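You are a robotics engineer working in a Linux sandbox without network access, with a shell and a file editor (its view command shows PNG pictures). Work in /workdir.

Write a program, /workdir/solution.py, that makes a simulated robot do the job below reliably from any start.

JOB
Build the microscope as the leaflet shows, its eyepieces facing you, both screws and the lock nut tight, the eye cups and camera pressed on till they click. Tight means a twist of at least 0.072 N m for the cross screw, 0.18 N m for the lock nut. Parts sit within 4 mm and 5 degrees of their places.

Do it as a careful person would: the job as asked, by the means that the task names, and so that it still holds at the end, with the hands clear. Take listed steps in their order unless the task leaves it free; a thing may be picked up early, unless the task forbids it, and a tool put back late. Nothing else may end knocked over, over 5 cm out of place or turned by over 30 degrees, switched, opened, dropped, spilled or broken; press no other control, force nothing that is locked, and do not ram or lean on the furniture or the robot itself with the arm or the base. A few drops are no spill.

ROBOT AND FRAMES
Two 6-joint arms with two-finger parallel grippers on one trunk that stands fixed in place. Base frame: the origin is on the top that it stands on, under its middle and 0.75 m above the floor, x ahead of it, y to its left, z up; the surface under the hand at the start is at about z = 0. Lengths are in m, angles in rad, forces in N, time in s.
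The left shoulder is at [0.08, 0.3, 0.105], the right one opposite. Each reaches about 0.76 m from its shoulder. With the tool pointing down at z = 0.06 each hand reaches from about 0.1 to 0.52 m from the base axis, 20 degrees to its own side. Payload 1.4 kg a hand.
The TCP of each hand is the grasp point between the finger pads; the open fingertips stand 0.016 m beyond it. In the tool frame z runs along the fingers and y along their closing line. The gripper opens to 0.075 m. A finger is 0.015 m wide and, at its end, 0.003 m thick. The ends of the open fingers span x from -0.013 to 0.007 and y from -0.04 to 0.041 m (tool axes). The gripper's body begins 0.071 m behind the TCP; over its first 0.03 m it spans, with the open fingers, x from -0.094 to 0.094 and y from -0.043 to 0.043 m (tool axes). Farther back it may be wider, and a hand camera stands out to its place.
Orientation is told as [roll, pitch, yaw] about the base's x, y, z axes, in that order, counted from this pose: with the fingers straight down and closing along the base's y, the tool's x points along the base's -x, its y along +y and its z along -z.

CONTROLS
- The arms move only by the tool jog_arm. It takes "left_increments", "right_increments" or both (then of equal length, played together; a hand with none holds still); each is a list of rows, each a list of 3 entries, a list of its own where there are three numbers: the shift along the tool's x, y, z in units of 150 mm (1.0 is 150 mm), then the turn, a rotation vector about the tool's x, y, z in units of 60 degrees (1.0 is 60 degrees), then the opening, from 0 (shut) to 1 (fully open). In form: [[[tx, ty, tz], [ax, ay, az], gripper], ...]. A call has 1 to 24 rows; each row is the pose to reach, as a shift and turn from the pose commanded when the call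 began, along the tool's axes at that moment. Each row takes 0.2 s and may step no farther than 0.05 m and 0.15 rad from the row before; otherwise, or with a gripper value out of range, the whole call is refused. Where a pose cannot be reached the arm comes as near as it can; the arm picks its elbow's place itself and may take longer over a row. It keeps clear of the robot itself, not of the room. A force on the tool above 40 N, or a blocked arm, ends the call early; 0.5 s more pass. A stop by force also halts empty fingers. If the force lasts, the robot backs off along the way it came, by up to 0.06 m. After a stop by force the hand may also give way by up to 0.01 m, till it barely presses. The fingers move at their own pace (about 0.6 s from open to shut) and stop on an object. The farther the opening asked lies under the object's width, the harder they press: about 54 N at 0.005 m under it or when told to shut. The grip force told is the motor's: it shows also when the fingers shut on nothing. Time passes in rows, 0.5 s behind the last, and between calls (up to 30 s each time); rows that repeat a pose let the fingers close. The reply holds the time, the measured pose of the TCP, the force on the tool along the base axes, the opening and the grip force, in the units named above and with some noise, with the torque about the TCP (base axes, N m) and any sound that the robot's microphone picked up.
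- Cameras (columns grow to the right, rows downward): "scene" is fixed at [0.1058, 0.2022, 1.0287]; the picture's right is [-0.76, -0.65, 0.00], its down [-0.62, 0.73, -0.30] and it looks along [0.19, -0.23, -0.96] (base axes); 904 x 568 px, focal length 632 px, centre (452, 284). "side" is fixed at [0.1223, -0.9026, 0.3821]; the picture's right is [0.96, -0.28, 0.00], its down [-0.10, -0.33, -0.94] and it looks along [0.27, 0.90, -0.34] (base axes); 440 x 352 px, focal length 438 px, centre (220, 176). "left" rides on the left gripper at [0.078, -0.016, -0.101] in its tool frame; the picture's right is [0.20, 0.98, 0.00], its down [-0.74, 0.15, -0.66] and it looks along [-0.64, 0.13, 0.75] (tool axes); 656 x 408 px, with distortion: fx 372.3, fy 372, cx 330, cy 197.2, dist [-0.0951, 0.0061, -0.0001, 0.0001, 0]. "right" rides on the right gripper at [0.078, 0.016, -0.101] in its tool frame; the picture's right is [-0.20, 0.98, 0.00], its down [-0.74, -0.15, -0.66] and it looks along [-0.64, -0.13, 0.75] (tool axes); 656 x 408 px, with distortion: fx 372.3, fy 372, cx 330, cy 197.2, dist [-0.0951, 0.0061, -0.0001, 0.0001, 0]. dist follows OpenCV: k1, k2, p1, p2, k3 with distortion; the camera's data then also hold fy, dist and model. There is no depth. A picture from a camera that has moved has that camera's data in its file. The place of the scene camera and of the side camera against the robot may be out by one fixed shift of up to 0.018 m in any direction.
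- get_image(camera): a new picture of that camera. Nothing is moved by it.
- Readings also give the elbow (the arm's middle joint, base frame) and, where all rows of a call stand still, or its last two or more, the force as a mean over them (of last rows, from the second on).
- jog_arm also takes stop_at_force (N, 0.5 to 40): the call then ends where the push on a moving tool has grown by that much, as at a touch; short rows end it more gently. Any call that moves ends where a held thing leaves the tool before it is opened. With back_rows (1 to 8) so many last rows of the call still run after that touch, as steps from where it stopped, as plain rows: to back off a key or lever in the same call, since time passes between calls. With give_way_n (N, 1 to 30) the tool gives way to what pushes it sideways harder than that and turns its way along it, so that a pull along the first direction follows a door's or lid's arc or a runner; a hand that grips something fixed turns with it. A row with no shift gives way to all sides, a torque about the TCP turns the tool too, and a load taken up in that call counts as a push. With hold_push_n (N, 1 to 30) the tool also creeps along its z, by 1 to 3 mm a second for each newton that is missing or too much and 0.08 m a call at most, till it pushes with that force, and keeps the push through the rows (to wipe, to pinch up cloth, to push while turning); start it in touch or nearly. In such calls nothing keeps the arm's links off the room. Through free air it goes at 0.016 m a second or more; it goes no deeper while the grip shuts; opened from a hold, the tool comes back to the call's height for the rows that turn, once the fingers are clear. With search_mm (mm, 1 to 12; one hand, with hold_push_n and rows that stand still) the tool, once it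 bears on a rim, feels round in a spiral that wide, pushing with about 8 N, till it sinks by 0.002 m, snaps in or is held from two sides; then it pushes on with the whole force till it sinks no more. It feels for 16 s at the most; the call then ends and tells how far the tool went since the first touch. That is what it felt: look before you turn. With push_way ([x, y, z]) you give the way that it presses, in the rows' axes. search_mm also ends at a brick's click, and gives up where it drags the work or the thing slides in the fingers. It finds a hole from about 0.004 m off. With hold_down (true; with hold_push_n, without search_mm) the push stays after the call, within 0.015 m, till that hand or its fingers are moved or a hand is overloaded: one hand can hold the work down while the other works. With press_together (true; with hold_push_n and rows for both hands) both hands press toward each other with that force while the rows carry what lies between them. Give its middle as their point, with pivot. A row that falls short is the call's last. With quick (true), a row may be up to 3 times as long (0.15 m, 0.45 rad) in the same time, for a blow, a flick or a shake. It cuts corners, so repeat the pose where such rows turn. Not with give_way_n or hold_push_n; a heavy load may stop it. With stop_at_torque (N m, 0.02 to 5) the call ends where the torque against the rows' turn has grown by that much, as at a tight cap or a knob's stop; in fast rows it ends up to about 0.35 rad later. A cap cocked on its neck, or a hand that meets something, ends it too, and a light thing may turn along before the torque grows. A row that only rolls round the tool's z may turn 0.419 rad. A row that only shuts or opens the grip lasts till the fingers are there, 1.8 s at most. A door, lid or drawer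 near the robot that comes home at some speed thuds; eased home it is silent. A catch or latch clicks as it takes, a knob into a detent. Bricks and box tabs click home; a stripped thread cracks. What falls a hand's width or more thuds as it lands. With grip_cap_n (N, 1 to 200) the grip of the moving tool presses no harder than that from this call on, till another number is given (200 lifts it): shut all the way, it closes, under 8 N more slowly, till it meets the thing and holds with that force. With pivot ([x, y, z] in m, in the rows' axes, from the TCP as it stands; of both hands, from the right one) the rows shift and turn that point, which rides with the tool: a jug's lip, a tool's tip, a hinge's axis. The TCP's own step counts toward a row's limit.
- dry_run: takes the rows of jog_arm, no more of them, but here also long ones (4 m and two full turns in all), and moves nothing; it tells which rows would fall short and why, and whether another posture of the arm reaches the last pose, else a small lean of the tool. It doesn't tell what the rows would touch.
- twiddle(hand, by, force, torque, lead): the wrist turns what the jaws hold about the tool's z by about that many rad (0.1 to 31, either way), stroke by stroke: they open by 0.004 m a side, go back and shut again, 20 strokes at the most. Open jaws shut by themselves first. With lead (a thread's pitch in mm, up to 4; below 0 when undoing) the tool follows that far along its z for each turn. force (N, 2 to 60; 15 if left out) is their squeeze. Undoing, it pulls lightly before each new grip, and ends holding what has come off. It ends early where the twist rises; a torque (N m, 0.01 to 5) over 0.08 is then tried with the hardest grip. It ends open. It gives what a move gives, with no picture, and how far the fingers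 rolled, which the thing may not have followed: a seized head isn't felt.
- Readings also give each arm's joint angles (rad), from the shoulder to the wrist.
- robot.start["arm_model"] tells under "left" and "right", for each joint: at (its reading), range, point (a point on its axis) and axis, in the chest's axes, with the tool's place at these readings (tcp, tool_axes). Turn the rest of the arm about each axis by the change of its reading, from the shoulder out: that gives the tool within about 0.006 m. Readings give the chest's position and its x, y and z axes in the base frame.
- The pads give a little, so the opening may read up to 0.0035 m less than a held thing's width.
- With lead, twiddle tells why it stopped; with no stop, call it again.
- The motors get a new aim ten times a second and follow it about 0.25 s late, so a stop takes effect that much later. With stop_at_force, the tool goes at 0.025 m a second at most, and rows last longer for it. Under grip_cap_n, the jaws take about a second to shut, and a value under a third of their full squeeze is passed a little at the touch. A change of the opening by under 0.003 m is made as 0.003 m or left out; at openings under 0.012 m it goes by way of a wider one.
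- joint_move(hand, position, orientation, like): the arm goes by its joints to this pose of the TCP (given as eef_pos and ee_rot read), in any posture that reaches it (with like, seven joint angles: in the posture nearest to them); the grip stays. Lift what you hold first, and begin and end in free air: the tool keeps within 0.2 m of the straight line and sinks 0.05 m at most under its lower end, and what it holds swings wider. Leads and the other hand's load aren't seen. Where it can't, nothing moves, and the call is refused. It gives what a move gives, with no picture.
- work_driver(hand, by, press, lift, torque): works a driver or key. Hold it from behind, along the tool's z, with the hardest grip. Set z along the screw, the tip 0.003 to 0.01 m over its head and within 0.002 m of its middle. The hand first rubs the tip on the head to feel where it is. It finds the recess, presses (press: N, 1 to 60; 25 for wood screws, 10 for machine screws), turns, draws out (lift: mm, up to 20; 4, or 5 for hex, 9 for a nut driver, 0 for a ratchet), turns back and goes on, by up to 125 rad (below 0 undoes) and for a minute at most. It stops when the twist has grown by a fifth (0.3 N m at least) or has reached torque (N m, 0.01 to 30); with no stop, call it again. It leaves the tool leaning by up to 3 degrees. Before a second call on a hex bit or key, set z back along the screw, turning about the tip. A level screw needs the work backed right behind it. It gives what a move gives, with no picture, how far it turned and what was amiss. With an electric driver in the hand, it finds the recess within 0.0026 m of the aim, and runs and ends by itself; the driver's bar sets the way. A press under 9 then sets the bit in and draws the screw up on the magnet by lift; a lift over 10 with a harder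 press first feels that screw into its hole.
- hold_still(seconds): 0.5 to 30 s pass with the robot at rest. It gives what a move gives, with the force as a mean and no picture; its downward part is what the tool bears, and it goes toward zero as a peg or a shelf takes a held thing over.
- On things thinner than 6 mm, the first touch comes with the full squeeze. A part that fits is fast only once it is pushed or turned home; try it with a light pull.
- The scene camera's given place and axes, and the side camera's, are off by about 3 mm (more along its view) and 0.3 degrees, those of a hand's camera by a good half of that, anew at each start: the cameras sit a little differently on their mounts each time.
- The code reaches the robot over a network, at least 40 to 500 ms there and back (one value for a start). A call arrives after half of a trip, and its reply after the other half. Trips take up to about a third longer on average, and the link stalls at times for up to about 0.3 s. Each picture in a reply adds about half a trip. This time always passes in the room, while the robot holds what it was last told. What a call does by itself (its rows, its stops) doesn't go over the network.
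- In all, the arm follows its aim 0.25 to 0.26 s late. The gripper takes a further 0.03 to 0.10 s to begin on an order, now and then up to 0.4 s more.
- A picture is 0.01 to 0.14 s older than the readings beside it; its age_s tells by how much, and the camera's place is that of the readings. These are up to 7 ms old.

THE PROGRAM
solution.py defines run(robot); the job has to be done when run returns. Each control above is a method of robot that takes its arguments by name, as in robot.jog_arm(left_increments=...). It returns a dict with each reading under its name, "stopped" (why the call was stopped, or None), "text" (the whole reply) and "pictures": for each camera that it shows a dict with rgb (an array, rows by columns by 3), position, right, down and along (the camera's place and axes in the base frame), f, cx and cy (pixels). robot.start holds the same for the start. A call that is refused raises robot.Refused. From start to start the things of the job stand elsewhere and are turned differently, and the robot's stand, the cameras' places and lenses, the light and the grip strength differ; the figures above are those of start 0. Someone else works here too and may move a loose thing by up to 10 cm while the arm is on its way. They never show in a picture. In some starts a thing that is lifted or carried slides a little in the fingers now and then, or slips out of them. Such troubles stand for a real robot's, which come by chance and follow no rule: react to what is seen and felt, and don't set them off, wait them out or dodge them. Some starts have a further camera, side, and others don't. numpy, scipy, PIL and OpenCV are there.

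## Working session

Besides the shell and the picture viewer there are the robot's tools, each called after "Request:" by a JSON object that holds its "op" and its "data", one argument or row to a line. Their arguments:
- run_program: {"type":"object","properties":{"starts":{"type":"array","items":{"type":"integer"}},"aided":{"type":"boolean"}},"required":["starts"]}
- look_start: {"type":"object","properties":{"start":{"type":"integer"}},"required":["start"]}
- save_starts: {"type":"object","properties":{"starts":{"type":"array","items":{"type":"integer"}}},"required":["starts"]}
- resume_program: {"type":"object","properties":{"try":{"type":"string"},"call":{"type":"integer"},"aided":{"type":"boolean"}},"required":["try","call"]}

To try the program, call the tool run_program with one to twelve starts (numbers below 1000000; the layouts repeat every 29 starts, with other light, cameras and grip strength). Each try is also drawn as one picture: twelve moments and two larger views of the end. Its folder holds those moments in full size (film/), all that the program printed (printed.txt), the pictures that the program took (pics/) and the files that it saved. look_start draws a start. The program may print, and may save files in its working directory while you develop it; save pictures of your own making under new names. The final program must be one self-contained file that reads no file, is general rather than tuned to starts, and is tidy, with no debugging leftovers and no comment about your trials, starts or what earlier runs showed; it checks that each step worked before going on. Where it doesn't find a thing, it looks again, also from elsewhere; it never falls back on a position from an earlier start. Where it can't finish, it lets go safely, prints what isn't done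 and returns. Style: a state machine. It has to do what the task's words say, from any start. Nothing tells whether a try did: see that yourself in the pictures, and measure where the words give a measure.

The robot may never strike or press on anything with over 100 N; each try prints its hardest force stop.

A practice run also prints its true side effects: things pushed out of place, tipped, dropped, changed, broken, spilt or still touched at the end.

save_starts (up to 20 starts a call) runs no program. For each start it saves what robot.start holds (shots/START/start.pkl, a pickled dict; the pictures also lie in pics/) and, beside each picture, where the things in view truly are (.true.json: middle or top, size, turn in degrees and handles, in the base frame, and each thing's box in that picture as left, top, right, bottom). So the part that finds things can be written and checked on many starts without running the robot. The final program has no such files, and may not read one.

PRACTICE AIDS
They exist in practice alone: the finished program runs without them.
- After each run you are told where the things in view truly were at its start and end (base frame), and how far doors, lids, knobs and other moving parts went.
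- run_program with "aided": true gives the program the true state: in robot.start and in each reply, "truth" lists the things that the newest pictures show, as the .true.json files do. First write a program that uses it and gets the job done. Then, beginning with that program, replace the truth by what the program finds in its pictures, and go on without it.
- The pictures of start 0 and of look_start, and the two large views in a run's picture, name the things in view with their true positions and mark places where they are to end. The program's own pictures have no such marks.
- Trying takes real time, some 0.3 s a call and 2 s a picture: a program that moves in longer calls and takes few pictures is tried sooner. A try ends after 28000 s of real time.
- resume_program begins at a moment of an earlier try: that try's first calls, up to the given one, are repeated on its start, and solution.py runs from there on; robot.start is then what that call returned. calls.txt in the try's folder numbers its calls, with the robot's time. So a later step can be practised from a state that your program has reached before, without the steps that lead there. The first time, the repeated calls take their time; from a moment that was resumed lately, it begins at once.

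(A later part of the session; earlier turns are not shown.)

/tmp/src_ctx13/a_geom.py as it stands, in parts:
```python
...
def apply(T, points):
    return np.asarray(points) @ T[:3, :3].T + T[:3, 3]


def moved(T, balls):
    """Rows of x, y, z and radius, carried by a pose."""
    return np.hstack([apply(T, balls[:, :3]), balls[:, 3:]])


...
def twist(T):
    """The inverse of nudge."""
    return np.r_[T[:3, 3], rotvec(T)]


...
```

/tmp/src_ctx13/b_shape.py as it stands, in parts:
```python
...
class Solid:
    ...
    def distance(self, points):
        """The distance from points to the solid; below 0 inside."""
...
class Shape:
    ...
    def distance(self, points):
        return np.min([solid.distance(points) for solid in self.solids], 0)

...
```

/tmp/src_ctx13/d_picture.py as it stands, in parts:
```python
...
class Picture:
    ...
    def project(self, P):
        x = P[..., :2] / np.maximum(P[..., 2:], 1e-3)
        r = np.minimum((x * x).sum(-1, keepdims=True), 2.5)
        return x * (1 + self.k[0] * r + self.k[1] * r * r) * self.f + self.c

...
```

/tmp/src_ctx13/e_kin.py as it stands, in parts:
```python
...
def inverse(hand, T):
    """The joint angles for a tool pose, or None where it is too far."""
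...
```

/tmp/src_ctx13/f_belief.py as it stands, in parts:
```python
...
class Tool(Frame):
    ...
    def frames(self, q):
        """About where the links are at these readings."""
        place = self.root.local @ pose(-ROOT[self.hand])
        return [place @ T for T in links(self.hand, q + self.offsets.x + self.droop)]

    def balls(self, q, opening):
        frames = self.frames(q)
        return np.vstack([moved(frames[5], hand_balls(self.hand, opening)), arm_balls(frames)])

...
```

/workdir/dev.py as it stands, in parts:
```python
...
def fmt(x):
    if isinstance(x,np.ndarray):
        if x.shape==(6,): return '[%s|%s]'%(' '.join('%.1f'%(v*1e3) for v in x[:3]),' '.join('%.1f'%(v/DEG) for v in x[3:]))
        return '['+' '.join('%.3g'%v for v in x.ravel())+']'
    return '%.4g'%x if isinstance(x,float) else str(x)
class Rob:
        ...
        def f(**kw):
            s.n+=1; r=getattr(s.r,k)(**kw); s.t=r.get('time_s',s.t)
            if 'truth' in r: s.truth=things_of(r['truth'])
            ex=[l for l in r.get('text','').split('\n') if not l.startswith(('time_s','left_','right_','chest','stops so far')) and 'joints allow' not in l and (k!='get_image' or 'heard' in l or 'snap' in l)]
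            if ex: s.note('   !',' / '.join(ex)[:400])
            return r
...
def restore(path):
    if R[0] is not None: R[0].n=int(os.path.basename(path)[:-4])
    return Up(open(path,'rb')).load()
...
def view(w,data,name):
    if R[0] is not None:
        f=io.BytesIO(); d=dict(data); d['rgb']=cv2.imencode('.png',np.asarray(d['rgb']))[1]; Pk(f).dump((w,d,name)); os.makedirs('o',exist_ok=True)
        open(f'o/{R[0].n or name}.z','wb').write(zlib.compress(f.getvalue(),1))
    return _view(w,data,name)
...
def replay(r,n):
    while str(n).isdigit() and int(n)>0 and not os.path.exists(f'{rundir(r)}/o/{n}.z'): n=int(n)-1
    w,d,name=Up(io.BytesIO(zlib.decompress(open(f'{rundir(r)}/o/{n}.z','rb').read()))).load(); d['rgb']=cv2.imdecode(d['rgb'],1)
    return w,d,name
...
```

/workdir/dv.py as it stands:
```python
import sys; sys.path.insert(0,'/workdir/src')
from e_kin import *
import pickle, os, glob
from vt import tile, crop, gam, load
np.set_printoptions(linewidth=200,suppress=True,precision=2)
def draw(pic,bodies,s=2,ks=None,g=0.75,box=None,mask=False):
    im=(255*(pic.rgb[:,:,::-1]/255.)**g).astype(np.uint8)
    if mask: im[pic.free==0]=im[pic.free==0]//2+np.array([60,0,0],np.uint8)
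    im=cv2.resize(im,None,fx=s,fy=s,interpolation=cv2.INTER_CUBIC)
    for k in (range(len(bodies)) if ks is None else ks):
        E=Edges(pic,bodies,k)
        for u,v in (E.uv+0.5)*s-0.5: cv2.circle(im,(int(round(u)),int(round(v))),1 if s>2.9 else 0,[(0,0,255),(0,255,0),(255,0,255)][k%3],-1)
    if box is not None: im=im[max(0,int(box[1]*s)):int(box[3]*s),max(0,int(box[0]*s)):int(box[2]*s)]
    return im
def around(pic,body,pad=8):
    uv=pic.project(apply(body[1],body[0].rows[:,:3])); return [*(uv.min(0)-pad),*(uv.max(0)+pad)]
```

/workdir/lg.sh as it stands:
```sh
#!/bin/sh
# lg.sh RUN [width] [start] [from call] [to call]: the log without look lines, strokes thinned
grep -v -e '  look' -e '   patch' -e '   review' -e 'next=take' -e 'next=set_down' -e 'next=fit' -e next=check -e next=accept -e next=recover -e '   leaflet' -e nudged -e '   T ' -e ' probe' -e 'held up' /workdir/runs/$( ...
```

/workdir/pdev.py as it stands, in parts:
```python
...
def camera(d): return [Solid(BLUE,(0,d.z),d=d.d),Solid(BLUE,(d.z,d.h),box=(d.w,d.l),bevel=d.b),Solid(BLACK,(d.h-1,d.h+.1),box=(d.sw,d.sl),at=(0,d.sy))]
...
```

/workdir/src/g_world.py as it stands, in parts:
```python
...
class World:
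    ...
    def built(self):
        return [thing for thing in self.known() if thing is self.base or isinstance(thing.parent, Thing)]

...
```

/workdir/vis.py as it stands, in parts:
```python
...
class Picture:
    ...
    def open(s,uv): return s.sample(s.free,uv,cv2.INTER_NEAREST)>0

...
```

View /workdir/v/a.png

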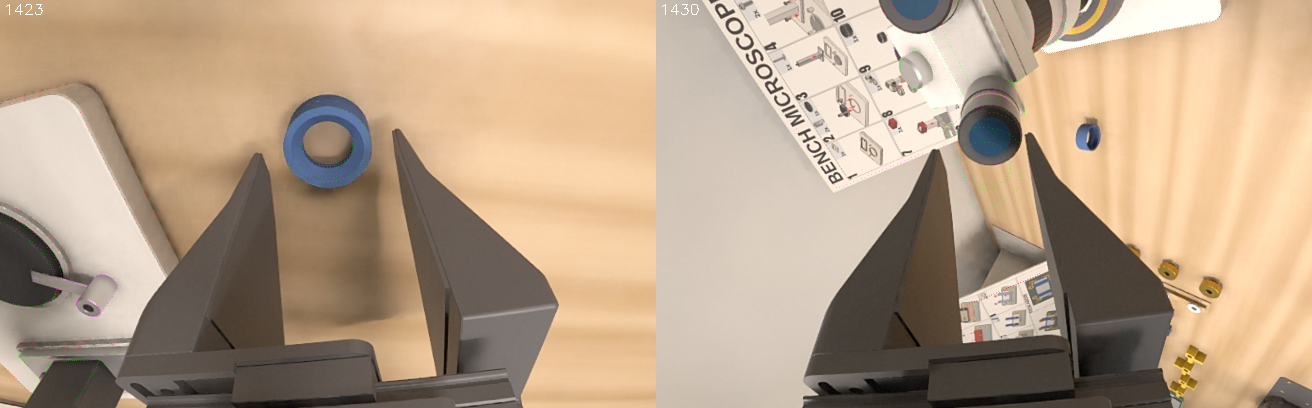

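```bash
cd /workdir; for x in "11 168 200" "26 975 1000" "26 1505 1535" "28 960 975" "46 760 785" "8 1175 1200" "43 190 205" "43 405 425" "43 1430 1450" "27 1280 1305"; do set -- $x; echo "--- $1"; ./lg.sh 68 130 $1 $2 $3 | grep -v "next=" ; done
```

```text
--- 11
171 result 0.7659 145.9 [-1.0 -1.5 2.6|1.0 -0.2 -0.0] [0.2 0.2 0.5|0.7 0.8 0.1]
173   sought stage disc 0.2209 0.6836 [-1.1 -2.5 -0.2|2.0 -0.6 0.0]
173 result 0.7526 120.8 [-2.3 -4.2 2.4|3.0 -0.9 -0.0] [0.2 0.3 0.3|0.4 0.4 0.1]
175 result 0.7686 126.7 [0.4 -1.7 1.5|1.5 -1.5 -0.0] [0.3 0.3 0.4|0.5 0.4 0.2]
175 errand left clip stage clip True r c0.5 l10 w12 h74^ z20 r c1.3 l10 w12 h62^ z20 b0.7 [0.364 -0.32]
180 TROUBLE the stage clip is not in its place
182 errand left clip stage clip True r c0.9 l10 w12 h-100^ z20 r c1.3 l10 w12 h-118^ z20 b0.8 [0.364 -0.32]
191 grip stage clip 0.0107 [0.5 0.1 0.7|0.3 -0.1 0.0]
194 load stage clip 0.7272 [-0.2 -0.0 -0.8|-0.0 0.2 0.0]
--- 26
975 seen [1.3 2.9 -0.6|1.1 0.5 0.3] [-7.5 -4.4 1.8] 84.75
976    ! the right tool went since the first touch: [-0.0005, 0.0007, -0.0837]
977 seen [0.5 1.3 -85.4|0.2 0.1 0.4] [-1.6 -1.2 -1.2] 84.75
983 result 0.8022 279.6 [0.2 1.3 -0.5|1.0 -0.3 0.2] [0.3 0.5 0.3|0.3 0.2 0.5]
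983 errand short spacer short spacer False l c0.6 l10 w36 h-4 z22 l c0.7 l10 w36 h30 z22 [0.4 0.08]
989 TROUBLE the short spacer is not in its place
991 errand short spacer short spacer False l c0.6 l0 w36 h13 z22 l c0.6 l0 w36 h0 z22 [0.405 0.07]
1000 grip short spacer 0.035 [-1.3 -0.6 0.5|0.2 0.1 -0.5]
--- 26
1508 result 0.8204 183.6 [0.2 -0.0 2.0|-0.4 -0.6 0.0] [0.4 0.4 0.6|1.0 0.8 0.1]
1508 pressing r c0.6 l0 w34 h3 z19 0.3486
1518    ! heard: snap
1519 pressed 5 [-0.1 0.1 1.6|-0.2 0.5 0.0] [0.786 -2.02 0.659] [-0.214 4.36 0.073] [-6.6 -4.5 6.3]
1522 result 0.7671 186.7 [-0.2 0.3 1.5|-0.3 0.5 0.0] [0.3 0.2 0.4|0.4 0.4 0.2]
1522 errand camera tube camera tube True r c0.7 l39 w30 h-45 z27 r c1.8 l39 w30 h37 z27 b1.2 [0.397 -0.0776]
1525 TROUBLE the camera tube is not in its place
1527 errand camera tube camera tube True r c0.7 l39 w30 h-45 z27 r c1.8 l39 w30 h37 z27 b1.2 [0.397 -0.0775]
--- 28
960 slid [-0.4 -0.2 8.0|0.1 0.2 -0.0] [3 -0.2 -0.7]
966 result 0.7764 302.5 [0.0 -1.0 -0.2|-1.0 0.5 0.0] [0.4 0.4 0.3|0.3 0.3 0.1]
966 errand binocular head eyepiece False r c0.3 l33 w28 h-45 z38 r c0.3 l33 w28 h-45 z38 [0.4 -0.7]
969 TROUBLE the eyepiece is not in its place
971 errand binocular head binocular head False r c0.6 l51 w56 h-12 z30 r c0.6 l51 w56 h-60 z30 [0.44 -0.196]
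--- 46
770 grip long spacer 0.0312 [-0.1 -0.0 -0.1|-0.3 0.1 -0.2]
773 TROUBLE the long spacer is not in its place
779 errand long spacer long spacer False r c0.4 l57 w32 h1 z62 r c0.5 l57 w32 h60 z62 [0.46 -0.245]
--- 8
1175 seen [-0.1 -0.8 -7.7|-0.8 -0.6 0.4] [-0.2 -1 1.4] 3.4
1179 result 0.826 182.5 [0.3 0.6 0.7|0.3 -1.0 0.0] [0.4 0.4 0.5|1.1 0.9 0.1]
1181   sought binocular head 0.6434 0.6634 [0.0 0.0 0.0|0.0 0.0 0.0]
1181   sought binocular head 0.6434 0.733 [0.0 0.0 0.0|0.0 0.0 0.0]
1181 result 0.4456 123.9 [-0.3 -1.7 -0.5|-0.7 0.0 -5.5] [0.2 0.3 0.3|0.2 0.2 0.3]
1183   sought binocular head 0.6875 0.6753 [0.0 0.0 0.0|0.0 0.0 0.0]
1183   sought binocular head 0.6875 0.7414 [0.0 0.0 0.0|0.0 0.0 0.0]
1183 result 0.4405 167 [-0.2 -1.7 -0.6|-0.8 0.0 -5.4] [0.2 0.2 0.2|0.2 0.2 0.3]
1185 result 0.4723 212.3 [-0.2 -1.6 -0.7|-0.8 0.0 -5.4] [0.2 0.2 0.2|0.2 0.1 0.2]
1185 straighten binocular head [-0.2 -1.6 -0.7|-0.8 0.0 -5.4] r c0.8 l39 w56 h-5 z31
1187   sought binocular head 0.5371 0.5339 [0.0 0.0 0.0|0.0 0.0 0.0]
1187 TROUBLE the binocular head is not in its place
1189 result 0.4626 165.3 [-0.2 -1.5 -0.7|-0.8 0.0 -5.3] [0.1 0.2 0.2|0.2 0.1 0.2]
1189 straighten binocular head [-0.2 -1.5 -0.7|-0.8 0.0 -5.3] r c0.8 l39 w56 h-5 z31
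1199 grip binocular head 0.0558 [0.3 0.0 0.7|-0.1 0.6 -0.2]
--- 43
195 grip camera 0.0422 [-0.5 0.2 -0.1|-0.0 -0.1 -0.2]
198 TROUBLE the camera is not in its place
204 errand staging camera ('camera', 'r c0.7 l10 w40 h-91^ z43', 'r c0.4 l10 w40 h120^ z43', array([ 0.21, -0.4 ]))
--- 43
408   firm True 0.0074 [-1.8 0.8 1.5] [0 -0.06 0.18] [-3.0 -0.2 1.5|-0.8 -0.6 0.1]
411   firm True 0.0074 [1.1 -3 1.1] [0.15 0.04 0.23] [-2.8 0.2 1.2|-0.8 -0.3 -0.1]
413 swing 48 48
413 errand right screw screw False l c0.7 l83.5 w9 h89 z22 l c0.7 l83.5 w9 h46 z22 [0.115 0.1]
416 TROUBLE the screw is not in its place
--- 43
1430   sought camera 0.3263 0.6579 [0.2 -0.2 -0.1|-0.0 -0.2 8.6]
1430 pressed 9 [-0.8 -0.9 0.5|-0.2 -0.1 8.7] [-0.418 -0.595 -0.00346] [8.12 4.3 0.0505] [0.2 -0.7 15.9]
1433 result 0.5869 53.87 [-1.9 -1.5 -0.1|-0.2 -0.4 6.5] [0.8 0.8 0.5|0.3 0.4 1.8]
1436   sought binocular head 0.7268 0.7007 [0.0 0.0 0.0|0.0 0.0 0.0]
1436   sought binocular head 0.7268 0.738 [0.0 0.0 0.0|0.0 0.0 0.0]
1436 result 0.3371 88.78 [-0.0 -0.1 -0.2|0.1 -0.1 -1.6] [0.2 0.2 0.2|0.2 0.2 0.3]
1438   sought binocular head 0.7112 0.6883 [0.0 0.0 0.0|0.0 0.0 0.0]
1438   sought binocular head 0.7112 0.764 [0.0 0.0 0.0|0.0 0.0 0.0]
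1438 result 0.3281 99.86 [-0.0 -0.1 -0.2|0.1 0.0 -1.6] [0.2 0.2 0.2|0.1 0.2 0.2]
1440   sought binocular head 0.736 0.7078 [0.0 0.0 0.0|0.0 0.0 0.0]
1440   sought binocular head 0.736 0.7363 [0.0 0.0 0.0|0.0 0.0 0.0]
1440 result 0.3562 91.1 [-0.0 -0.1 -0.3|0.1 -0.0 -1.6] [0.2 0.2 0.2|0.1 0.1 0.2]
1440 TROUBLE the binocular head is not in its place
1441   sought binocular head 0.7321 0.704 [0.0 0.0 0.0|0.0 0.0 0.0]
1441 result 0.7971 49.24 [-0.8 -1.0 0.2|-0.2 -0.4 4.1] [0.3 0.4 0.3|0.3 0.3 1.1]
1443 result 0.7476 87.07 [0.0 -0.0 0.0|0.1 0.0 1.1] [0.2 0.2 0.2|0.3 0.3 0.7]
1443 straighten camera [0.0 -0.0 0.0|0.1 0.0 1.1] False
--- 27
1284 grip binocular head 0.0285 [-0.6 -0.2 -0.1|0.0 0.1 -0.1]
1288   sought binocular head 0.2641 0.5019 [0.0 0.0 0.0|0.0 0.0 0.0]
1288 load binocular head [0.6 0.0 0.1|-0.0 -0.1 0.0]
1293 put binocular head [-9.3 -5.8 6.4|-1.1 2.9 1.0]
1294 TROUBLE the binocular head does not come down on the table
1297 load binocular head [4.1 1.7 2.0|6.9 2.2 1.4]
1300 put binocular head [-0.2 0.6 -0.3|0.3 0.1 -0.6]
1304 errand binocular head binocular head False r c0.3 l20 w56 h-31 z32 r c0.6 l20 w56 h60 z32 [0.43 -0.534]
```

```bash
cd /workdir; cat > t85.py <<'E'
# slip-outs in runs
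import sys,glob,re
for d in sorted(glob.glob('runs/0[56]*_start*')):
    if int(d[5:8])<55: continue
    try: L=[l for l in open(d+'/log.txt') if '  look' not in l and 'checkpoint' not in l]
    except: continue
    for i,l in enumerate(L):
        if 'left the tool' in l or 'thud' in l or 'slid in' in l:
            g=next((x for x in L[i::-1] if ' grip ' in x),'')
            nx=next((x for x in L[i:i+6] if 'TROUBLE' in x),'')
            print(d[5:],l.split()[0],re.sub(r'.*(stopped in row \d+|heard: \w+|slid in).*',r'\1',l.strip()),'|',' '.join(g.split()[:5])[:32],'|',nx.strip()[:50])
E
python3 t85.py
```

```text
055_start1 606 slid in | 602 grip screw 0.0076 [0.9 | 606 TROUBLE the right screw has slid in the finger
055_start1 626 slid in | 622 grip screw 0.0078 [0.9 | 626 TROUBLE the right screw has slid in the finger
055_start2 298 stopped in row 9 | 200 grip screw 0.0078 [-0.1 | 
055_start2 355 stopped in row 8 | 200 grip screw 0.0078 [-0.1 | 
055_start2 369 stopped in row 5 | 200 grip screw 0.0078 [-0.1 | 
055_start2 385 stopped in row 8 | 200 grip screw 0.0078 [-0.1 | 
055_start2 399 stopped in row 4 | 200 grip screw 0.0078 [-0.1 | 401 TROUBLE the left screw does not get tight
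055_start2 414 stopped in row 7 | 200 grip screw 0.0078 [-0.1 | 
055_start2 428 stopped in row 8 | 200 grip screw 0.0078 [-0.1 | 
055_start2 443 stopped in row 8 | 200 grip screw 0.0078 [-0.1 | 
055_start2 456 stopped in row 10 | 200 grip screw 0.0078 [-0.1 | 
055_start2 475 stopped in row 9 | 200 grip screw 0.0078 [-0.1 | 
055_start2 490 stopped in row 9 | 200 grip screw 0.0078 [-0.1 | 
055_start2 505 stopped in row 8 | 200 grip screw 0.0078 [-0.1 | 
055_start2 521 stopped in row 10 | 200 grip screw 0.0078 [-0.1 | 523 TROUBLE the left screw does not get tight
055_start2 541 stopped in row 9 | 200 grip screw 0.0078 [-0.1 | 
055_start2 556 stopped in row 8 | 200 grip screw 0.0078 [-0.1 | 
055_start2 570 stopped in row 8 | 200 grip screw 0.0078 [-0.1 | 
055_start2 583 stopped in row 7 | 200 grip screw 0.0078 [-0.1 | 
055_start2 596 stopped in row 4 | 200 grip screw 0.0078 [-0.1 | 
055_start2 608 stopped in row 4 | 200 grip screw 0.0078 [-0.1 | 
055_start2 621 stopped in row 9 | 200 grip screw 0.0078 [-0.1 | 
055_start2 634 stopped in row 7 | 200 grip screw 0.0078 [-0.1 | 636 TROUBLE the left screw does not get tight
055_start2 648 stopped in row 10 | 200 grip screw 0.0078 [-0.1 | 
055_start2 661 stopped in row 8 | 200 grip screw 0.0078 [-0.1 | 
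055_start2 672 stopped in row 4 | 200 grip screw 0.0078 [-0.1 | 
055_start2 688 stopped in row 9 | 200 grip screw 0.0078 [-0.1 | 
055_start2 701 stopped in row 8 | 200 grip screw 0.0078 [-0.1 | 
055_start2 714 stopped in row 10 | 200 grip screw 0.0078 [-0.1 | 
055_start2 730 stopped in row 8 | 200 grip screw 0.0078 [-0.1 | 
055_start2 745 stopped in row 10 | 200 grip screw 0.0078 [-0.1 | 747 TROUBLE the left screw does not get tight
055_start2 761 stopped in row 8 | 200 grip screw 0.0078 [-0.1 | 
055_start2 778 stopped in row 9 | 200 grip screw 0.0078 [-0.1 | 
055_start2 791 stopped in row 9 | 200 grip screw 0.0078 [-0.1 | 
055_start2 805 stopped in row 7 | 200 grip screw 0.0078 [-0.1 | 
055_start2 821 stopped in row 8 | 200 grip screw 0.0078 [-0.1 | 
055_start2 834 stopped in row 9 | 200 grip screw 0.0078 [-0.1 | 
055_start2 847 stopped in row 4 | 200 grip screw 0.0078 [-0.1 | 860 TROUBLE the left screw does not get tight
055_start2 876 stopped in row 8 | 200 grip screw 0.0078 [-0.1 | 
055_start2 892 stopped in row 6 | 200 grip screw 0.0078 [-0.1 | 
055_start2 931 stopped in row 7 | 200 grip screw 0.0078 [-0.1 | 
055_start2 945 stopped in row 5 | 200 grip screw 0.0078 [-0.1 | 
055_start2 960 stopped in row 7 | 200 grip screw 0.0078 [-0.1 | 
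055_start2 1023 stopped in row 6 | 200 grip screw 0.0078 [-0.1 | 
055_start2 1050 stopped in row 4 | 200 grip screw 0.0078 [-0.1 | 
055_start2 1065 stopped in row 9 | 200 grip screw 0.0078 [-0.1 | 
055_start2 1093 stopped in row 6 | 200 grip screw 0.0078 [-0.1 | 1095 TROUBLE the left screw does not get tight
055_start2 1123 stopped in row 9 | 200 grip screw 0.0078 [-0.1 | 
055_start2 1140 stopped in row 9 | 200 grip screw 0.0078 [-0.1 | 
055_start2 1167 stopped in row 10 | 200 grip screw 0.0078 [-0.1 | 
055_start2 1182 stopped in row 8 | 200 grip screw 0.0078 [-0.1 | 
055_start2 1197 stopped in row 8 | 200 grip screw 0.0078 [-0.1 | 
055_start2 1215 stopped in row 8 | 200 grip screw 0.0078 [-0.1 | 
055_start2 1231 stopped in row 10 | 200 grip screw 0.0078 [-0.1 | 1233 TROUBLE the left screw does not get tight
055_start2 1244 stopped in row 5 | 200 grip screw 0.0078 [-0.1 | 
055_start2 1261 stopped in row 8 | 200 grip screw 0.0078 [-0.1 | 
055_start2 1302 stopped in row 4 | 200 grip screw 0.0078 [-0.1 | 
055_start2 1318 stopped in row 4 | 200 grip screw 0.0078 [-0.1 | 
055_start2 1334 stopped in row 8 | 200 grip screw 0.0078 [-0.1 | 
055_start2 1348 stopped in row 4 | 200 grip screw 0.0078 [-0.1 | 1350 TROUBLE the left screw does not get tight
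055_start2 1360 stopped in row 4 | 200 grip screw 0.0078 [-0.1 | 
055_start2 1375 stopped in row 7 | 200 grip screw 0.0078 [-0.1 | 
055_start2 1388 stopped in row 8 | 200 grip screw 0.0078 [-0.1 | 
055_start2 1404 stopped in row 9 | 200 grip screw 0.0078 [-0.1 | 
055_start2 1418 stopped in row 9 | 200 grip screw 0.0078 [-0.1 | 
055_start2 1431 stopped in row 10 | 200 grip screw 0.0078 [-0.1 | 
055_start2 1444 stopped in row 8 | 200 grip screw 0.0078 [-0.1 | 
055_start2 1462 stopped in row 10 | 200 grip screw 0.0078 [-0.1 | 1464 TROUBLE the left screw does not get tight
055_start2 1480 stopped in row 9 | 200 grip screw 0.0078 [-0.1 | 
055_start2 1507 stopped in row 3 | 200 grip screw 0.0078 [-0.1 | 
055_start2 1523 stopped in row 10 | 200 grip screw 0.0078 [-0.1 | 
055_start2 1554 stopped in row 9 | 200 grip screw 0.0078 [-0.1 | 
055_start2 1569 stopped in row 10 | 200 grip screw 0.0078 [-0.1 | 
055_start2 1582 stopped in row 7 | 200 grip screw 0.0078 [-0.1 | 1584 TROUBLE the left screw does not get tight
055_start2 1599 stopped in row 7 | 200 grip screw 0.0078 [-0.1 | 
055_start2 1631 stopped in row 10 | 200 grip screw 0.0078 [-0.1 | 
055_start2 1645 stopped in row 7 | 200 grip screw 0.0078 [-0.1 | 
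055_start2 1663 stopped in row 7 | 200 grip screw 0.0078 [-0.1 | 
055_start2 1678 stopped in row 4 | 200 grip screw 0.0078 [-0.1 | 
055_start2 1691 stopped in row 10 | 200 grip screw 0.0078 [-0.1 | 1708 TROUBLE the left screw does not get tight
055_start2 1706 stopped in row 5 | 200 grip screw 0.0078 [-0.1 | 1708 TROUBLE the left screw does not get tight
055_start23 56 stopped in row 5 | 55 base grip 0.0477 [-2.7 | 60 TROUBLE the base is not in its place
055_start23 70 stopped in row 5 | 69 base grip 0.0477 [2.2 | 74 TROUBLE the base is not in its place
055_start23 86 stopped in row 5 | 85 base grip 0.0477 [-1.4 | 90 TROUBLE the base is not in its place
055_start23 101 stopped in row 5 | 100 base grip 0.0477 [-2.7 | 
055_start23 115 stopped in row 5 | 114 base grip 0.0477 [-0.4 | 119 TROUBLE the base is not in its place
055_start23 132 stopped in row 4 | 131 base grip 0.0477 [2.5 | 136 TROUBLE the base is not in its place
055_start23 148 stopped in row 5 | 147 base grip 0.0477 [2.2 | 152 TROUBLE the base is not in its place
055_start23 166 stopped in row 5 | 165 base grip 0.0477 [-0.3 | 170 TROUBLE the base is not in its place
055_start23 182 stopped in row 5 | 181 base grip 0.0477 [-3.1 | 
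055_start23 195 stopped in row 5 | 194 base grip 0.0477 [-0.2 | 
055_start23 211 stopped in row 5 | 210 base grip 0.0477 [3 | 
055_start23 241 stopped in row 5 | 240 base grip 0.0477 [3.5 | 245 TROUBLE the base is not in its place
055_start23 259 stopped in row 5 | 258 base grip 0.0477 [-2.3 | 
055_start23 287 stopped in row 5 | 286 base grip 0.0477 [0.2 | 
055_start23 302 stopped in row 6 | 301 base grip 0.0477 [3.3 | 
055_start23 317 stopped in row 4 | 316 base grip 0.0477 [-1.7 | 
055_start23 334 stopped in row 5 | 333 base grip 0.0477 [-4.8 | 338 TROUBLE the base is not in its place
055_start23 350 stopped in row 5 | 349 base grip 0.0477 [0.8 | 
055_start23 363 stopped in row 5 | 362 base grip 0.0477 [-4.2 | 367 TROUBLE the base is not in its place
055_start23 381 stopped in row 5 | 380 base grip 0.0477 [3.4 | 
055_start23 394 stopped in row 5 | 393 base grip 0.0477 [0.5 | 
055_start23 407 stopped in row 4 | 406 base grip 0.0477 [-2 | 411 TROUBLE there is no way to get at the stage di
055_start3 234 stopped in row 18 | 231 grip screw 0.0078 [4.9 | 234 TROUBLE the screw is not in its place
055_start3 282 stopped in row 3 | 280 grip screw 0.025 [6.9 | 282 TROUBLE the screw is not in its place
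055_start3 512 heard: thud | 505 grip zoom barrel 0.0573 | 514 TROUBLE there is no way to get at the right sc
055_start4 282 stopped in row 9 | 192 grip screw 0.0077 [0.7 | 
055_start4 291 stopped in row 6 | 192 grip screw 0.0077 [0.7 | 
055_start4 304 stopped in row 9 | 192 grip screw 0.0077 [0.7 | 
055_start4 320 stopped in row 9 | 192 grip screw 0.0077 [0.7 | 
055_start4 335 stopped in row 7 | 192 grip screw 0.0077 [0.7 | 
055_start4 348 stopped in row 10 | 192 grip screw 0.0077 [0.7 | 
055_start4 365 stopped in row 9 | 192 grip screw 0.0077 [0.7 | 
055_start4 378 stopped in row 9 | 192 grip screw 0.0077 [0.7 | 380 TROUBLE the left screw does not get tight
055_start4 395 stopped in row 9 | 192 grip screw 0.0077 [0.7 | 
055_start4 411 stopped in row 11 | 192 grip screw 0.0077 [0.7 | 
055_start4 426 stopped in row 10 | 192 grip screw 0.0077 [0.7 | 
055_start4 439 stopped in row 11 | 192 grip screw 0.0077 [0.7 | 
055_start4 454 stopped in row 9 | 192 grip screw 0.0077 [0.7 | 
055_start4 467 stopped in row 10 | 192 grip screw 0.0077 [0.7 | 
055_start4 483 stopped in row 10 | 192 grip screw 0.0077 [0.7 | 
055_start4 497 stopped in row 10 | 192 grip screw 0.0077 [0.7 | 499 TROUBLE the left screw does not get tight
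055_start4 515 stopped in row 9 | 192 grip screw 0.0077 [0.7 | 
055_start4 530 stopped in row 10 | 192 grip screw 0.0077 [0.7 | 
055_start4 544 stopped in row 9 | 192 grip screw 0.0077 [0.7 | 
055_start4 560 stopped in row 10 | 192 grip screw 0.0077 [0.7 | 
055_start4 574 stopped in row 10 | 192 grip screw 0.0077 [0.7 | 
055_start4 590 stopped in row 9 | 192 grip screw 0.0077 [0.7 | 
055_start4 604 stopped in row 11 | 192 grip screw 0.0077 [0.7 | 
055_start4 618 stopped in row 10 | 192 grip screw 0.0077 [0.7 | 620 TROUBLE the left screw does not get tight
055_start4 643 stopped in row 10 | 192 grip screw 0.0077 [0.7 | 
055_start4 655 stopped in row 7 | 192 grip screw 0.0077 [0.7 | 
055_start4 669 stopped in row 10 | 192 grip screw 0.0077 [0.7 | 
055_start4 684 stopped in row 9 | 192 grip screw 0.0077 [0.7 | 
055_start4 700 stopped in row 9 | 192 grip screw 0.0077 [0.7 | 
055_start4 715 stopped in row 9 | 192 grip screw 0.0077 [0.7 | 
055_start4 731 stopped in row 8 | 192 grip screw 0.0077 [0.7 | 
055_start4 744 stopped in row 9 | 192 grip screw 0.0077 [0.7 | 746 TROUBLE the left screw does not get tight
055_start4 769 stopped in row 9 | 192 grip screw 0.0077 [0.7 | 
055_start4 784 stopped in row 7 | 192 grip screw 0.0077 [0.7 | 
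055_start4 800 stopped in row 10 | 192 grip screw 0.0077 [0.7 | 
055_start4 813 stopped in row 10 | 192 grip screw 0.0077 [0.7 | 
055_start4 827 stopped in row 10 | 192 grip screw 0.0077 [0.7 | 
055_start4 842 stopped in row 9 | 192 grip screw 0.0077 [0.7 | 
055_start4 856 stopped in row 10 | 192 grip screw 0.0077 [0.7 | 
055_start4 1104 stopped in row 5 | 1021 grip screw 0.0077 [0.7 | 
055_start4 1133 stopped in row 6 | 1021 grip screw 0.0077 [0.7 | 
055_start4 1282 slid in | 1193 grip long spacer 0.0311 | 1282 TROUBLE the long spacer has slid in the finge
055_start4 1284 heard: thud | 1193 grip long spacer 0.0311 | 
055_start7 84 stopped in row 12 | 83 base grip 0.0479 [-3.6 | 88 TROUBLE the base is not in its place
055_start7 99 stopped in row 13 | 98 base grip 0.0479 [2.8 | 103 TROUBLE the base is not in its place
055_start7 114 stopped in row 11 | 113 base grip 0.0479 [0.1 | 118 TROUBLE the base is not in its place
055_start7 129 stopped in row 12 | 128 base grip 0.0476 [2.4 | 133 TROUBLE the base is not in its place
055_start7 145 stopped in row 13 | 144 base grip 0.0479 [5.3 | 149 TROUBLE the base is not in its place
055_start7 194 stopped in row 12 | 193 base grip 0.0479 [3.3 | 198 TROUBLE the base is not in its place
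055_start7 209 stopped in row 11 | 208 base grip 0.0479 [5.9 | 213 TROUBLE the base is not in its place
055_start7 224 stopped in row 12 | 223 base grip 0.0479 [-5 | 228 TROUBLE the base is not in its place
055_start7 240 stopped in row 11 | 239 base grip 0.0479 [2.6 | 244 TROUBLE the base is not in its place
057_start1 573 stopped in row 4 | 429 grip screw 0.0076 [-0.1 | 
057_start1 574 stopped in row 4 | 429 grip screw 0.0076 [-0.1 | 
057_start1 1303 slid in | 1299 grip camera tube 0.0286 | 1303 TROUBLE the camera tube has slid in the finge
057_start2 742 stopped in row 6 | 740 grip focus arm 0.0659 | 742 TROUBLE the focus arm is not in its place
057_start2 1291 stopped in row 1 | 1264 grip stage clip 0.0104 | 
057_start23 966 stopped in row 7 | 964 grip focus arm 0.0657 | 966 TROUBLE the focus arm is not in its place
057_start23 1452 heard: thud | 1423 grip eyepiece 0.0267 [-0.3 | 
057_start23 2380 heard: thud | 1423 grip eyepiece 0.0267 [-0.3 | 
057_start4 482 stopped in row 7 | 383 grip screw 0.0077 [0.0 | 
057_start4 483 stopped in row 7 | 383 grip screw 0.0077 [0.0 | 
057_start4 1050 heard: thud | 1023 grip eyepiece 0.0265 [-0.0 | 
057_start4 1407 slid in | 1404 grip eyepiece 0.0266 [0.0 | 1407 TROUBLE the left eyepiece has slid in the fin
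065_start10 226 stopped in row 20 | 223 grip screw 0.0052 [-0.3 | 226 TROUBLE the screw is not in its place
065_start10 1346 stopped in row 1 | 1318 grip eyepiece 0.0267 [-0.0 | 
065_start10 1430 stopped in row 1 | 1408 grip binocular head 0.0328 | 
065_start12 138 stopped in row 1 | 108 grip stage clip 0.0103 | 
065_start12 1068 stopped in row 1 | 1047 grip binocular head 0.0334 | 
065_start29 1035 stopped in row 1 | 316 grip screw 0.0077 [-0.2 | 
065_start29 1828 stopped in row 7 | 316 grip screw 0.0077 [-0.2 | 
065_start29 1829 stopped in row 7 | 316 grip screw 0.0077 [-0.2 | 
065_start29 2172 stopped in row 7 | 316 grip screw 0.0077 [-0.2 | 
065_start29 2173 stopped in row 7 | 316 grip screw 0.0077 [-0.2 | 
065_start29 2183 stopped in row 7 | 316 grip screw 0.0077 [-0.2 | 
065_start29 2184 stopped in row 7 | 316 grip screw 0.0077 [-0.2 | 
065_start29 2221 stopped in row 4 | 316 grip screw 0.0077 [-0.2 | 
065_start45 1080 slid in | 1077 grip eyepiece 0.0266 [-0.2 | 1080 TROUBLE the right eyepiece has slid in the fi
065_start45 1215 heard: thud | 1133 grip eye cup 0.0304 | 
065_start45 1320 heard: thud | 1244 grip eye cup 0.0296 | 
065_start45 1321 heard: thud | 1244 grip eye cup 0.0296 | 
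065_start48 794 stopped in row 5 | 792 grip ring lamp 0.0355 | 794 TROUBLE the ring lamp is not in its place
065_start48 1246 stopped in row 1 | 1224 grip binocular head 0.0557 | 
066_start14 1121 stopped in row 1 | 1082 grip eyepiece 0.0264 [-0.3 | 
066_start14 1205 stopped in row 1 | 1185 grip binocular head 0.0557 | 
066_start15 141 stopped in row 1 | 112 grip stage clip 0.0106 | 
066_start15 681 stopped in row 5 | 425 grip screw 0.0076 [0.1 | 
066_start15 682 stopped in row 5 | 425 grip screw 0.0076 [0.1 | 
066_start19 412 stopped in row 4 | 296 grip screw 0.0077 [-0.5 | 
066_start19 738 stopped in row 4 | 513 grip screw 0.0077 [-0.1 | 
066_start19 1167 stopped in row 1 | 1140 grip eyepiece 0.0266 [-0.8 | 
066_start19 1236 stopped in row 1 | 1217 grip binocular head 0.0557 | 
066_start24 430 stopped in row 4 | 221 grip screw 0.0077 [0.9 | 
066_start45 600 slid in | 595 grip long spacer 0.0312 | 600 TROUBLE the long spacer has slid in the finger
066_start45 1208 stopped in row 1 | 1170 grip eyepiece 0.0266 [-0.7 | 
066_start45 1223 heard: thud | 1208 grip eye cup 0.0296 | 
066_start45 1354 stopped in row 1 | 1244 grip binocular head 0.0281 | 
066_start51 1070 stopped in row 1 | 1028 grip eyepiece 0.0265 [0.1 | 
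068_start11 1319 stopped in row 1 | 1279 grip eyepiece 0.0265 [0.4 | 
068_start27 577 stopped in row 2 | 529 grip screw 0.0077 [-0.2 | 
068_start27 578 stopped in row 2 | 529 grip screw 0.0077 [-0.2 | 
068_start27 706 stopped in row 3 | 529 grip screw 0.0077 [-0.2 | 
068_start27 707 stopped in row 3 | 529 grip screw 0.0077 [-0.2 | 
068_start27 1443 stopped in row 1 | 1401 grip eyepiece 0.0266 [0.0 | 
068_start28 1120 stopped in row 1 | 1082 grip eyepiece 0.0266 [0.4 | 
068_start43 1222 stopped in row 1 | 1193 grip binocular head 0.0558 | 
068_start46 215 stopped in row 1 | 185 grip zoom barrel 0.0572 | 
068_start6 1125 stopped in row 1 | 1084 grip eye cup 0.0304 | 
068_start8 349 stopped in row 9 | 239 grip screw 0.0077 [0.6 | 
068_start8 350 stopped in row 9 | 239 grip screw 0.0077 [0.6 | 
068_start8 358 stopped in row 10 | 239 grip screw 0.0077 [0.6 | 
068_start8 359 stopped in row 10 | 239 grip screw 0.0077 [0.6 | 
068_start8 1131 stopped in row 1 | 1091 grip eyepiece 0.0266 [-0.2 | 
068_start8 1230 stopped in row 1 | 1199 grip binocular head 0.0558 | 
068_start9 1079 stopped in row 1 | 1046 grip eyepiece 0.0266 [-0.1 | 
```

```bash
cd /workdir; cat src/e_kin.py | sed -n 60,127p; cat > t86.py <<'E'
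from dev import *
import sys
ims=[]
for r,n in (('68_20',1052),('68_13',0)):
    w,d,name=replay(r,n if n else 'scene'); im=np.array(d['rgb']).copy(); v=w.view(d,name); back=inv(v.camera.T)
    im=cv2.resize(im,None,fx=2,fy=2)
    tool=w.tools['right']; B=moved(back,tool.balls(tool.q,tool.width)); uv=v.picture.project(B[:,:3])
    for (u,vv),b in zip(uv,B):
        if b[3]>0.004: cv2.circle(im,(int(2*u),int(2*vv)),int(2*b[3]/b[2]*v.picture.f[0]),(0,255,0),1)
    c=(2*uv[:380].mean(0)).astype(int); ims.append(cv2.copyMakeBorder(im,400,400,400,400,0)[c[1]+50:c[1]+750,c[0]+50:c[0]+750])
cv2.imwrite('v/a.png',np.hstack(ims)[...,::-1])
E
python3 t86.py
```

```text
    rolled = rx(yaw) @ ry(-pitch) @ local
    elbow = bend + ELBOW_BEND
    return np.array([azimuth, shoulder, elbow, pitch - shoulder - elbow, yaw, math.atan2(rolled[1, 0], rolled[0, 0])])


def joint_room(q):
    """How far the joints are from their nearest limit."""
    return -1.0 if q is None else float(min((q - JOINT_LOW).min(), (JOINT_HIGH - q).min()))


def told_pose(reply, hand):
    roll, pitch, yaw = reply[hand + "_ee_rot"]
    return pose(reply[hand + "_eef_pos"]) @ rz(yaw) @ ry(pitch) @ rx(roll) @ DOWN


def finger_hulls(hand, opening):
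    """Convex pieces of the gripper that the hand's camera sees, in the tool frame."""
    tip = [(7.5, 0, 16), (7.5, 2.5, 16), (-6, 0, 17), (-6, 2.5, 17), (7.5, 6.3, -10), (7.5, 0.5, -10), (-24, 0, -10)]
    blade = [(7.5, 6.3, -10), (7.5, 0.5, -10), (-24, 0, -10), (-60, 0, -52), (7, 3, -52), (6.5, 24, -49),
             (6, 24.2, -59), (6, 24, -75), (6, 3, -75), (-60, 0, -75)]
    rack = [(x, y, z) for x in (6.5, -8) for y in (24, -35) for z in (-59.5, -80)]
    rail = [(x, y, z) for x in (3, -45) for y in (-52, 52) for z in (-67, -85)]
    side = -1 if hand == "right" else 1
    pieces = [(np.array(piece) * MM + [0, opening / 2, 0]) * [1, s, 1] for piece in (tip, blade) for s in (1, -1)]
    return pieces + [(np.array(rack) * MM + [0, opening / 2, 0]) * [1, side, 1], np.array(rail) * MM]


def grid(xs, ys, zs):
    return np.stack(np.meshgrid(xs, ys, zs), -1).reshape(-1, 3)


def finger_points():
    """Points over the finger on the side of +y, its inner face at y = 0."""
    points = []
    for z in (16, 12, 7, 1, -6, -14, -23, -32, -41, -50, -59):
        back, thick = np.interp(-z, (-16, 58), (-6, -94)), np.interp(-z, (-16, 50), (3, 24))
        xs = np.linspace(7, back, max(int((7 - back) / (5 if z > -10 else 9)), 2) + 1)
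        points += [(x, 0, z) for x in xs] + [(x, thick, z) for x in xs]
    return np.array(points) * MM


def hand_balls(hand, opening):
    """Rows of x, y, z and radius for the two fingers, then for the rest of the hand, in the tool frame."""
    finger = np.c_[FINGER + (0, opening / 2, 0), np.maximum(-FINGER[:, 2], 0) * 0.03]
    return np.vstack([finger, finger * (1, -1, 1, 1), PALM[hand]])


def palm_balls(hand):
    """Rows of x, y, z and radius that cover the gripper's body and its camera, in the tool frame."""
    side = 1 if hand == "right" else -1
    rail = [(*p, 10) for p in grid(np.linspace(-84, -3, 7), np.linspace(-43, 43, 7), (-69, -80))]
    motor = [(-44, 0, z, 36) for z in (-105, -130, -155)]
    camera = [(x, 16 * side, z, r) for x, z, r in ((78, -101, 17), (85, -109, 17), (58, -110, 11), (42, -112, 11), (26, -112, 11), (10, -112, 11))]
    return np.array(rail + motor + camera) * MM


def arm_balls(frames):
    """Rows of x, y, z and radius that cover the upper arm, the forearm and the wrist."""
    _, upper, fore, wrist, palm, _ = frames
    places = np.array([T[:3, 3] for T in (upper, fore, wrist, palm)])
    return np.c_[np.vstack([ARM_SHARES @ places, apply(palm, (-0.065, 0, 0))]), ARM_RADII]


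FINGER = finger_points()
FINGERTIP, TIP_CORNERS = np.array([0, 0, 16]) * MM, np.array([(7, 0, 16), (-6, 0, 16)]) * MM
PALM = {hand: palm_balls(hand) for hand in HANDS}
ARM_SHARES = np.array([np.roll((1 - s, s, 0, 0), k) for k, n in enumerate((5, 6, 2)) for s in np.arange(1, n + 1) / n])
ARM_RADII = np.array([0.055] * 11 + [0.045] * 3)
```

View /workdir/v/a.png

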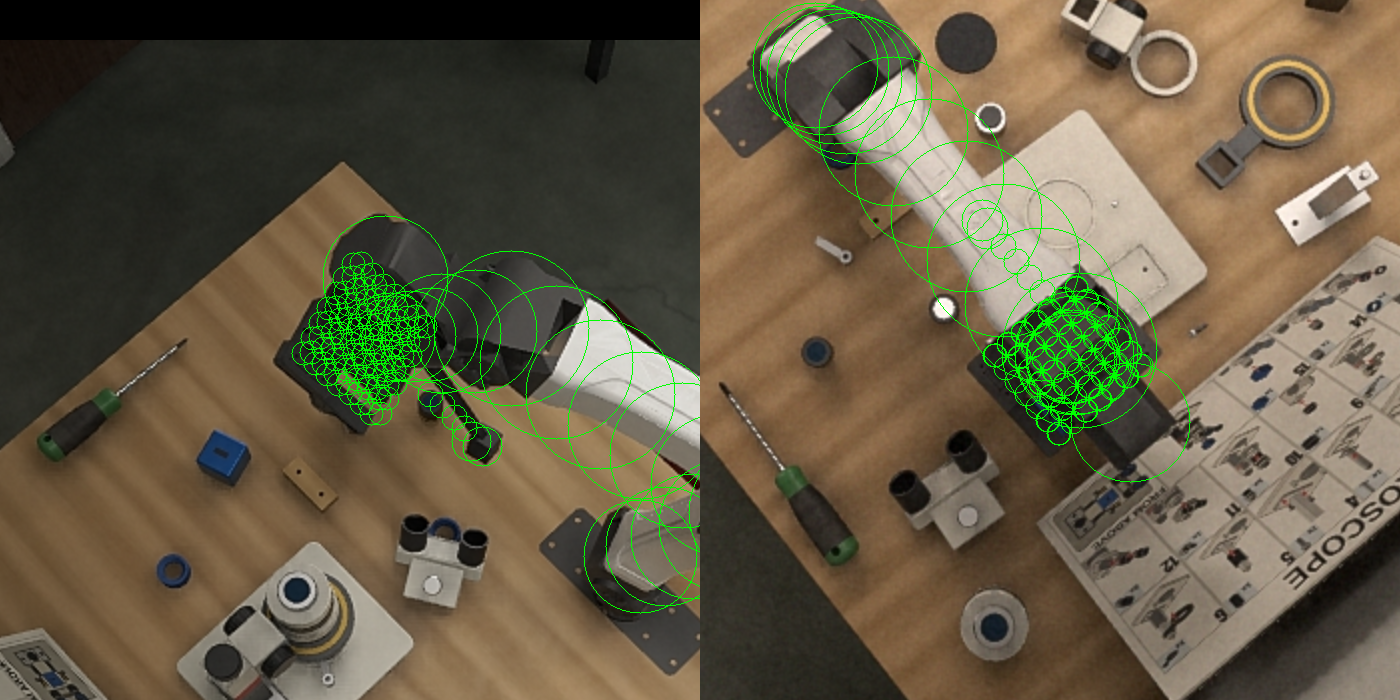

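```bash
cd /workdir; cat > t83.py <<'E'
from dev import *
job=restore('runs/068_start13/ck/199.pkl'); w=job.world; h=job.hands
arm=h.arms['right']; col=job.built['column']
print('aim-told',fmt(twist(inv(arm.told)@arm.aim)),'opening',arm.opening,arm.tool.width, 'true-told',fmt(twist(inv(arm.told)@arm.tool.T)))
def play(goals,**k):
    print(len(goals),'opening',arm.opening)
    for T in goals[:16]:
        q=inverse('right',T); B=arm.tool.balls(q,FULL); d=col.shape.distance(apply(inv(col.T),B[:,:3]))-B[:,3]
        print(q.round(2),'col %.0f'%(d.min()*1e3),'ball in tool',(apply(inv(arm.tool.frames(q)[5]),B[d.argmin(),:3])*1e3).round(),'in col',(apply(inv(col.T),B[d.argmin(),:3])*1e3).round())
    raise SystemExit
arm.play=play
job.state()
E
python3 t83.py
```

```text
aim-told [0.3 -1.2 1.4|0.3 -0.6 -0.5] opening 0.075 0.0746 true-told [1.7 0.5 -4.2|-1.3 -0.5 -2.6]
29 opening 0.0246
[ 0.55  0.11  1.75  0.99 -0.7   1.18] col 22 ball in tool [-52. -38. -23.] in col [ 22. -30. 170.]
[ 0.49  0.09  1.75  0.93 -0.64  1.07] col 17 ball in tool [ -6. -38.  16.] in col [ 24. -22. 113.]
[ 0.4   0.06  1.76  0.84 -0.53  0.89] col 17 ball in tool [  7. -38.   1.] in col [ 27. -18. 125.]
[ 0.35  0.04  1.76  0.78 -0.46  0.79] col 19 ball in tool [-17.   0. -69.] in col [ -5. -20. 203.]
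[ 0.33  0.03  1.76  0.76 -0.44  0.75] col 19 ball in tool [ -3.   0. -69.] in col [ -5. -26. 197.]
[ 0.33  0.03  1.76  0.75 -0.43  0.73] col 18 ball in tool [ -3.   0. -69.] in col [ -3. -24. 198.]
[ 0.31  0.02  1.76  0.74 -0.43  0.72] col 16 ball in tool [  7.  38. -23.] in col [-27.  16. 167.]
[ 0.28 -0.    1.75  0.73 -0.43  0.7 ] col 20 ball in tool [  7.  38. -23.] in col [-15.  22. 181.]
[ 0.22 -0.04  1.73  0.71 -0.42  0.65] col 38 ball in tool [  7.  38. -32.] in col [  4.  24. 211.]
[ 0.17 -0.08  1.71  0.68 -0.42  0.61] col 57 ball in tool [  78.   16. -101.] in col [  1. -67. 217.]
[ 0.11 -0.11  1.69  0.66 -0.42  0.57] col 67 ball in tool [  78.   16. -101.] in col [ 21. -63. 234.]
[ 0.06 -0.15  1.67  0.63 -0.41  0.53] col 84 ball in tool [  78.   16. -101.] in col [ 42. -60. 252.]
[ 0.   -0.19  1.65  0.61 -0.41  0.49] col 106 ball in tool [  85.   16. -109.] in col [ 57. -69. 266.]
[-0.03 -0.21  1.63  0.6  -0.41  0.46] col 118 ball in tool [  85.   16. -109.] in col [ 69. -69. 276.]
[-0.04 -0.21  1.63  0.59 -0.41  0.45] col 124 ball in tool [  85.   16. -109.] in col [ 73. -70. 280.]
[-0.05 -0.22  1.63  0.59 -0.41  0.45] col 125 ball in tool [  85.   16. -109.] in col [ 75. -70. 281.]
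```

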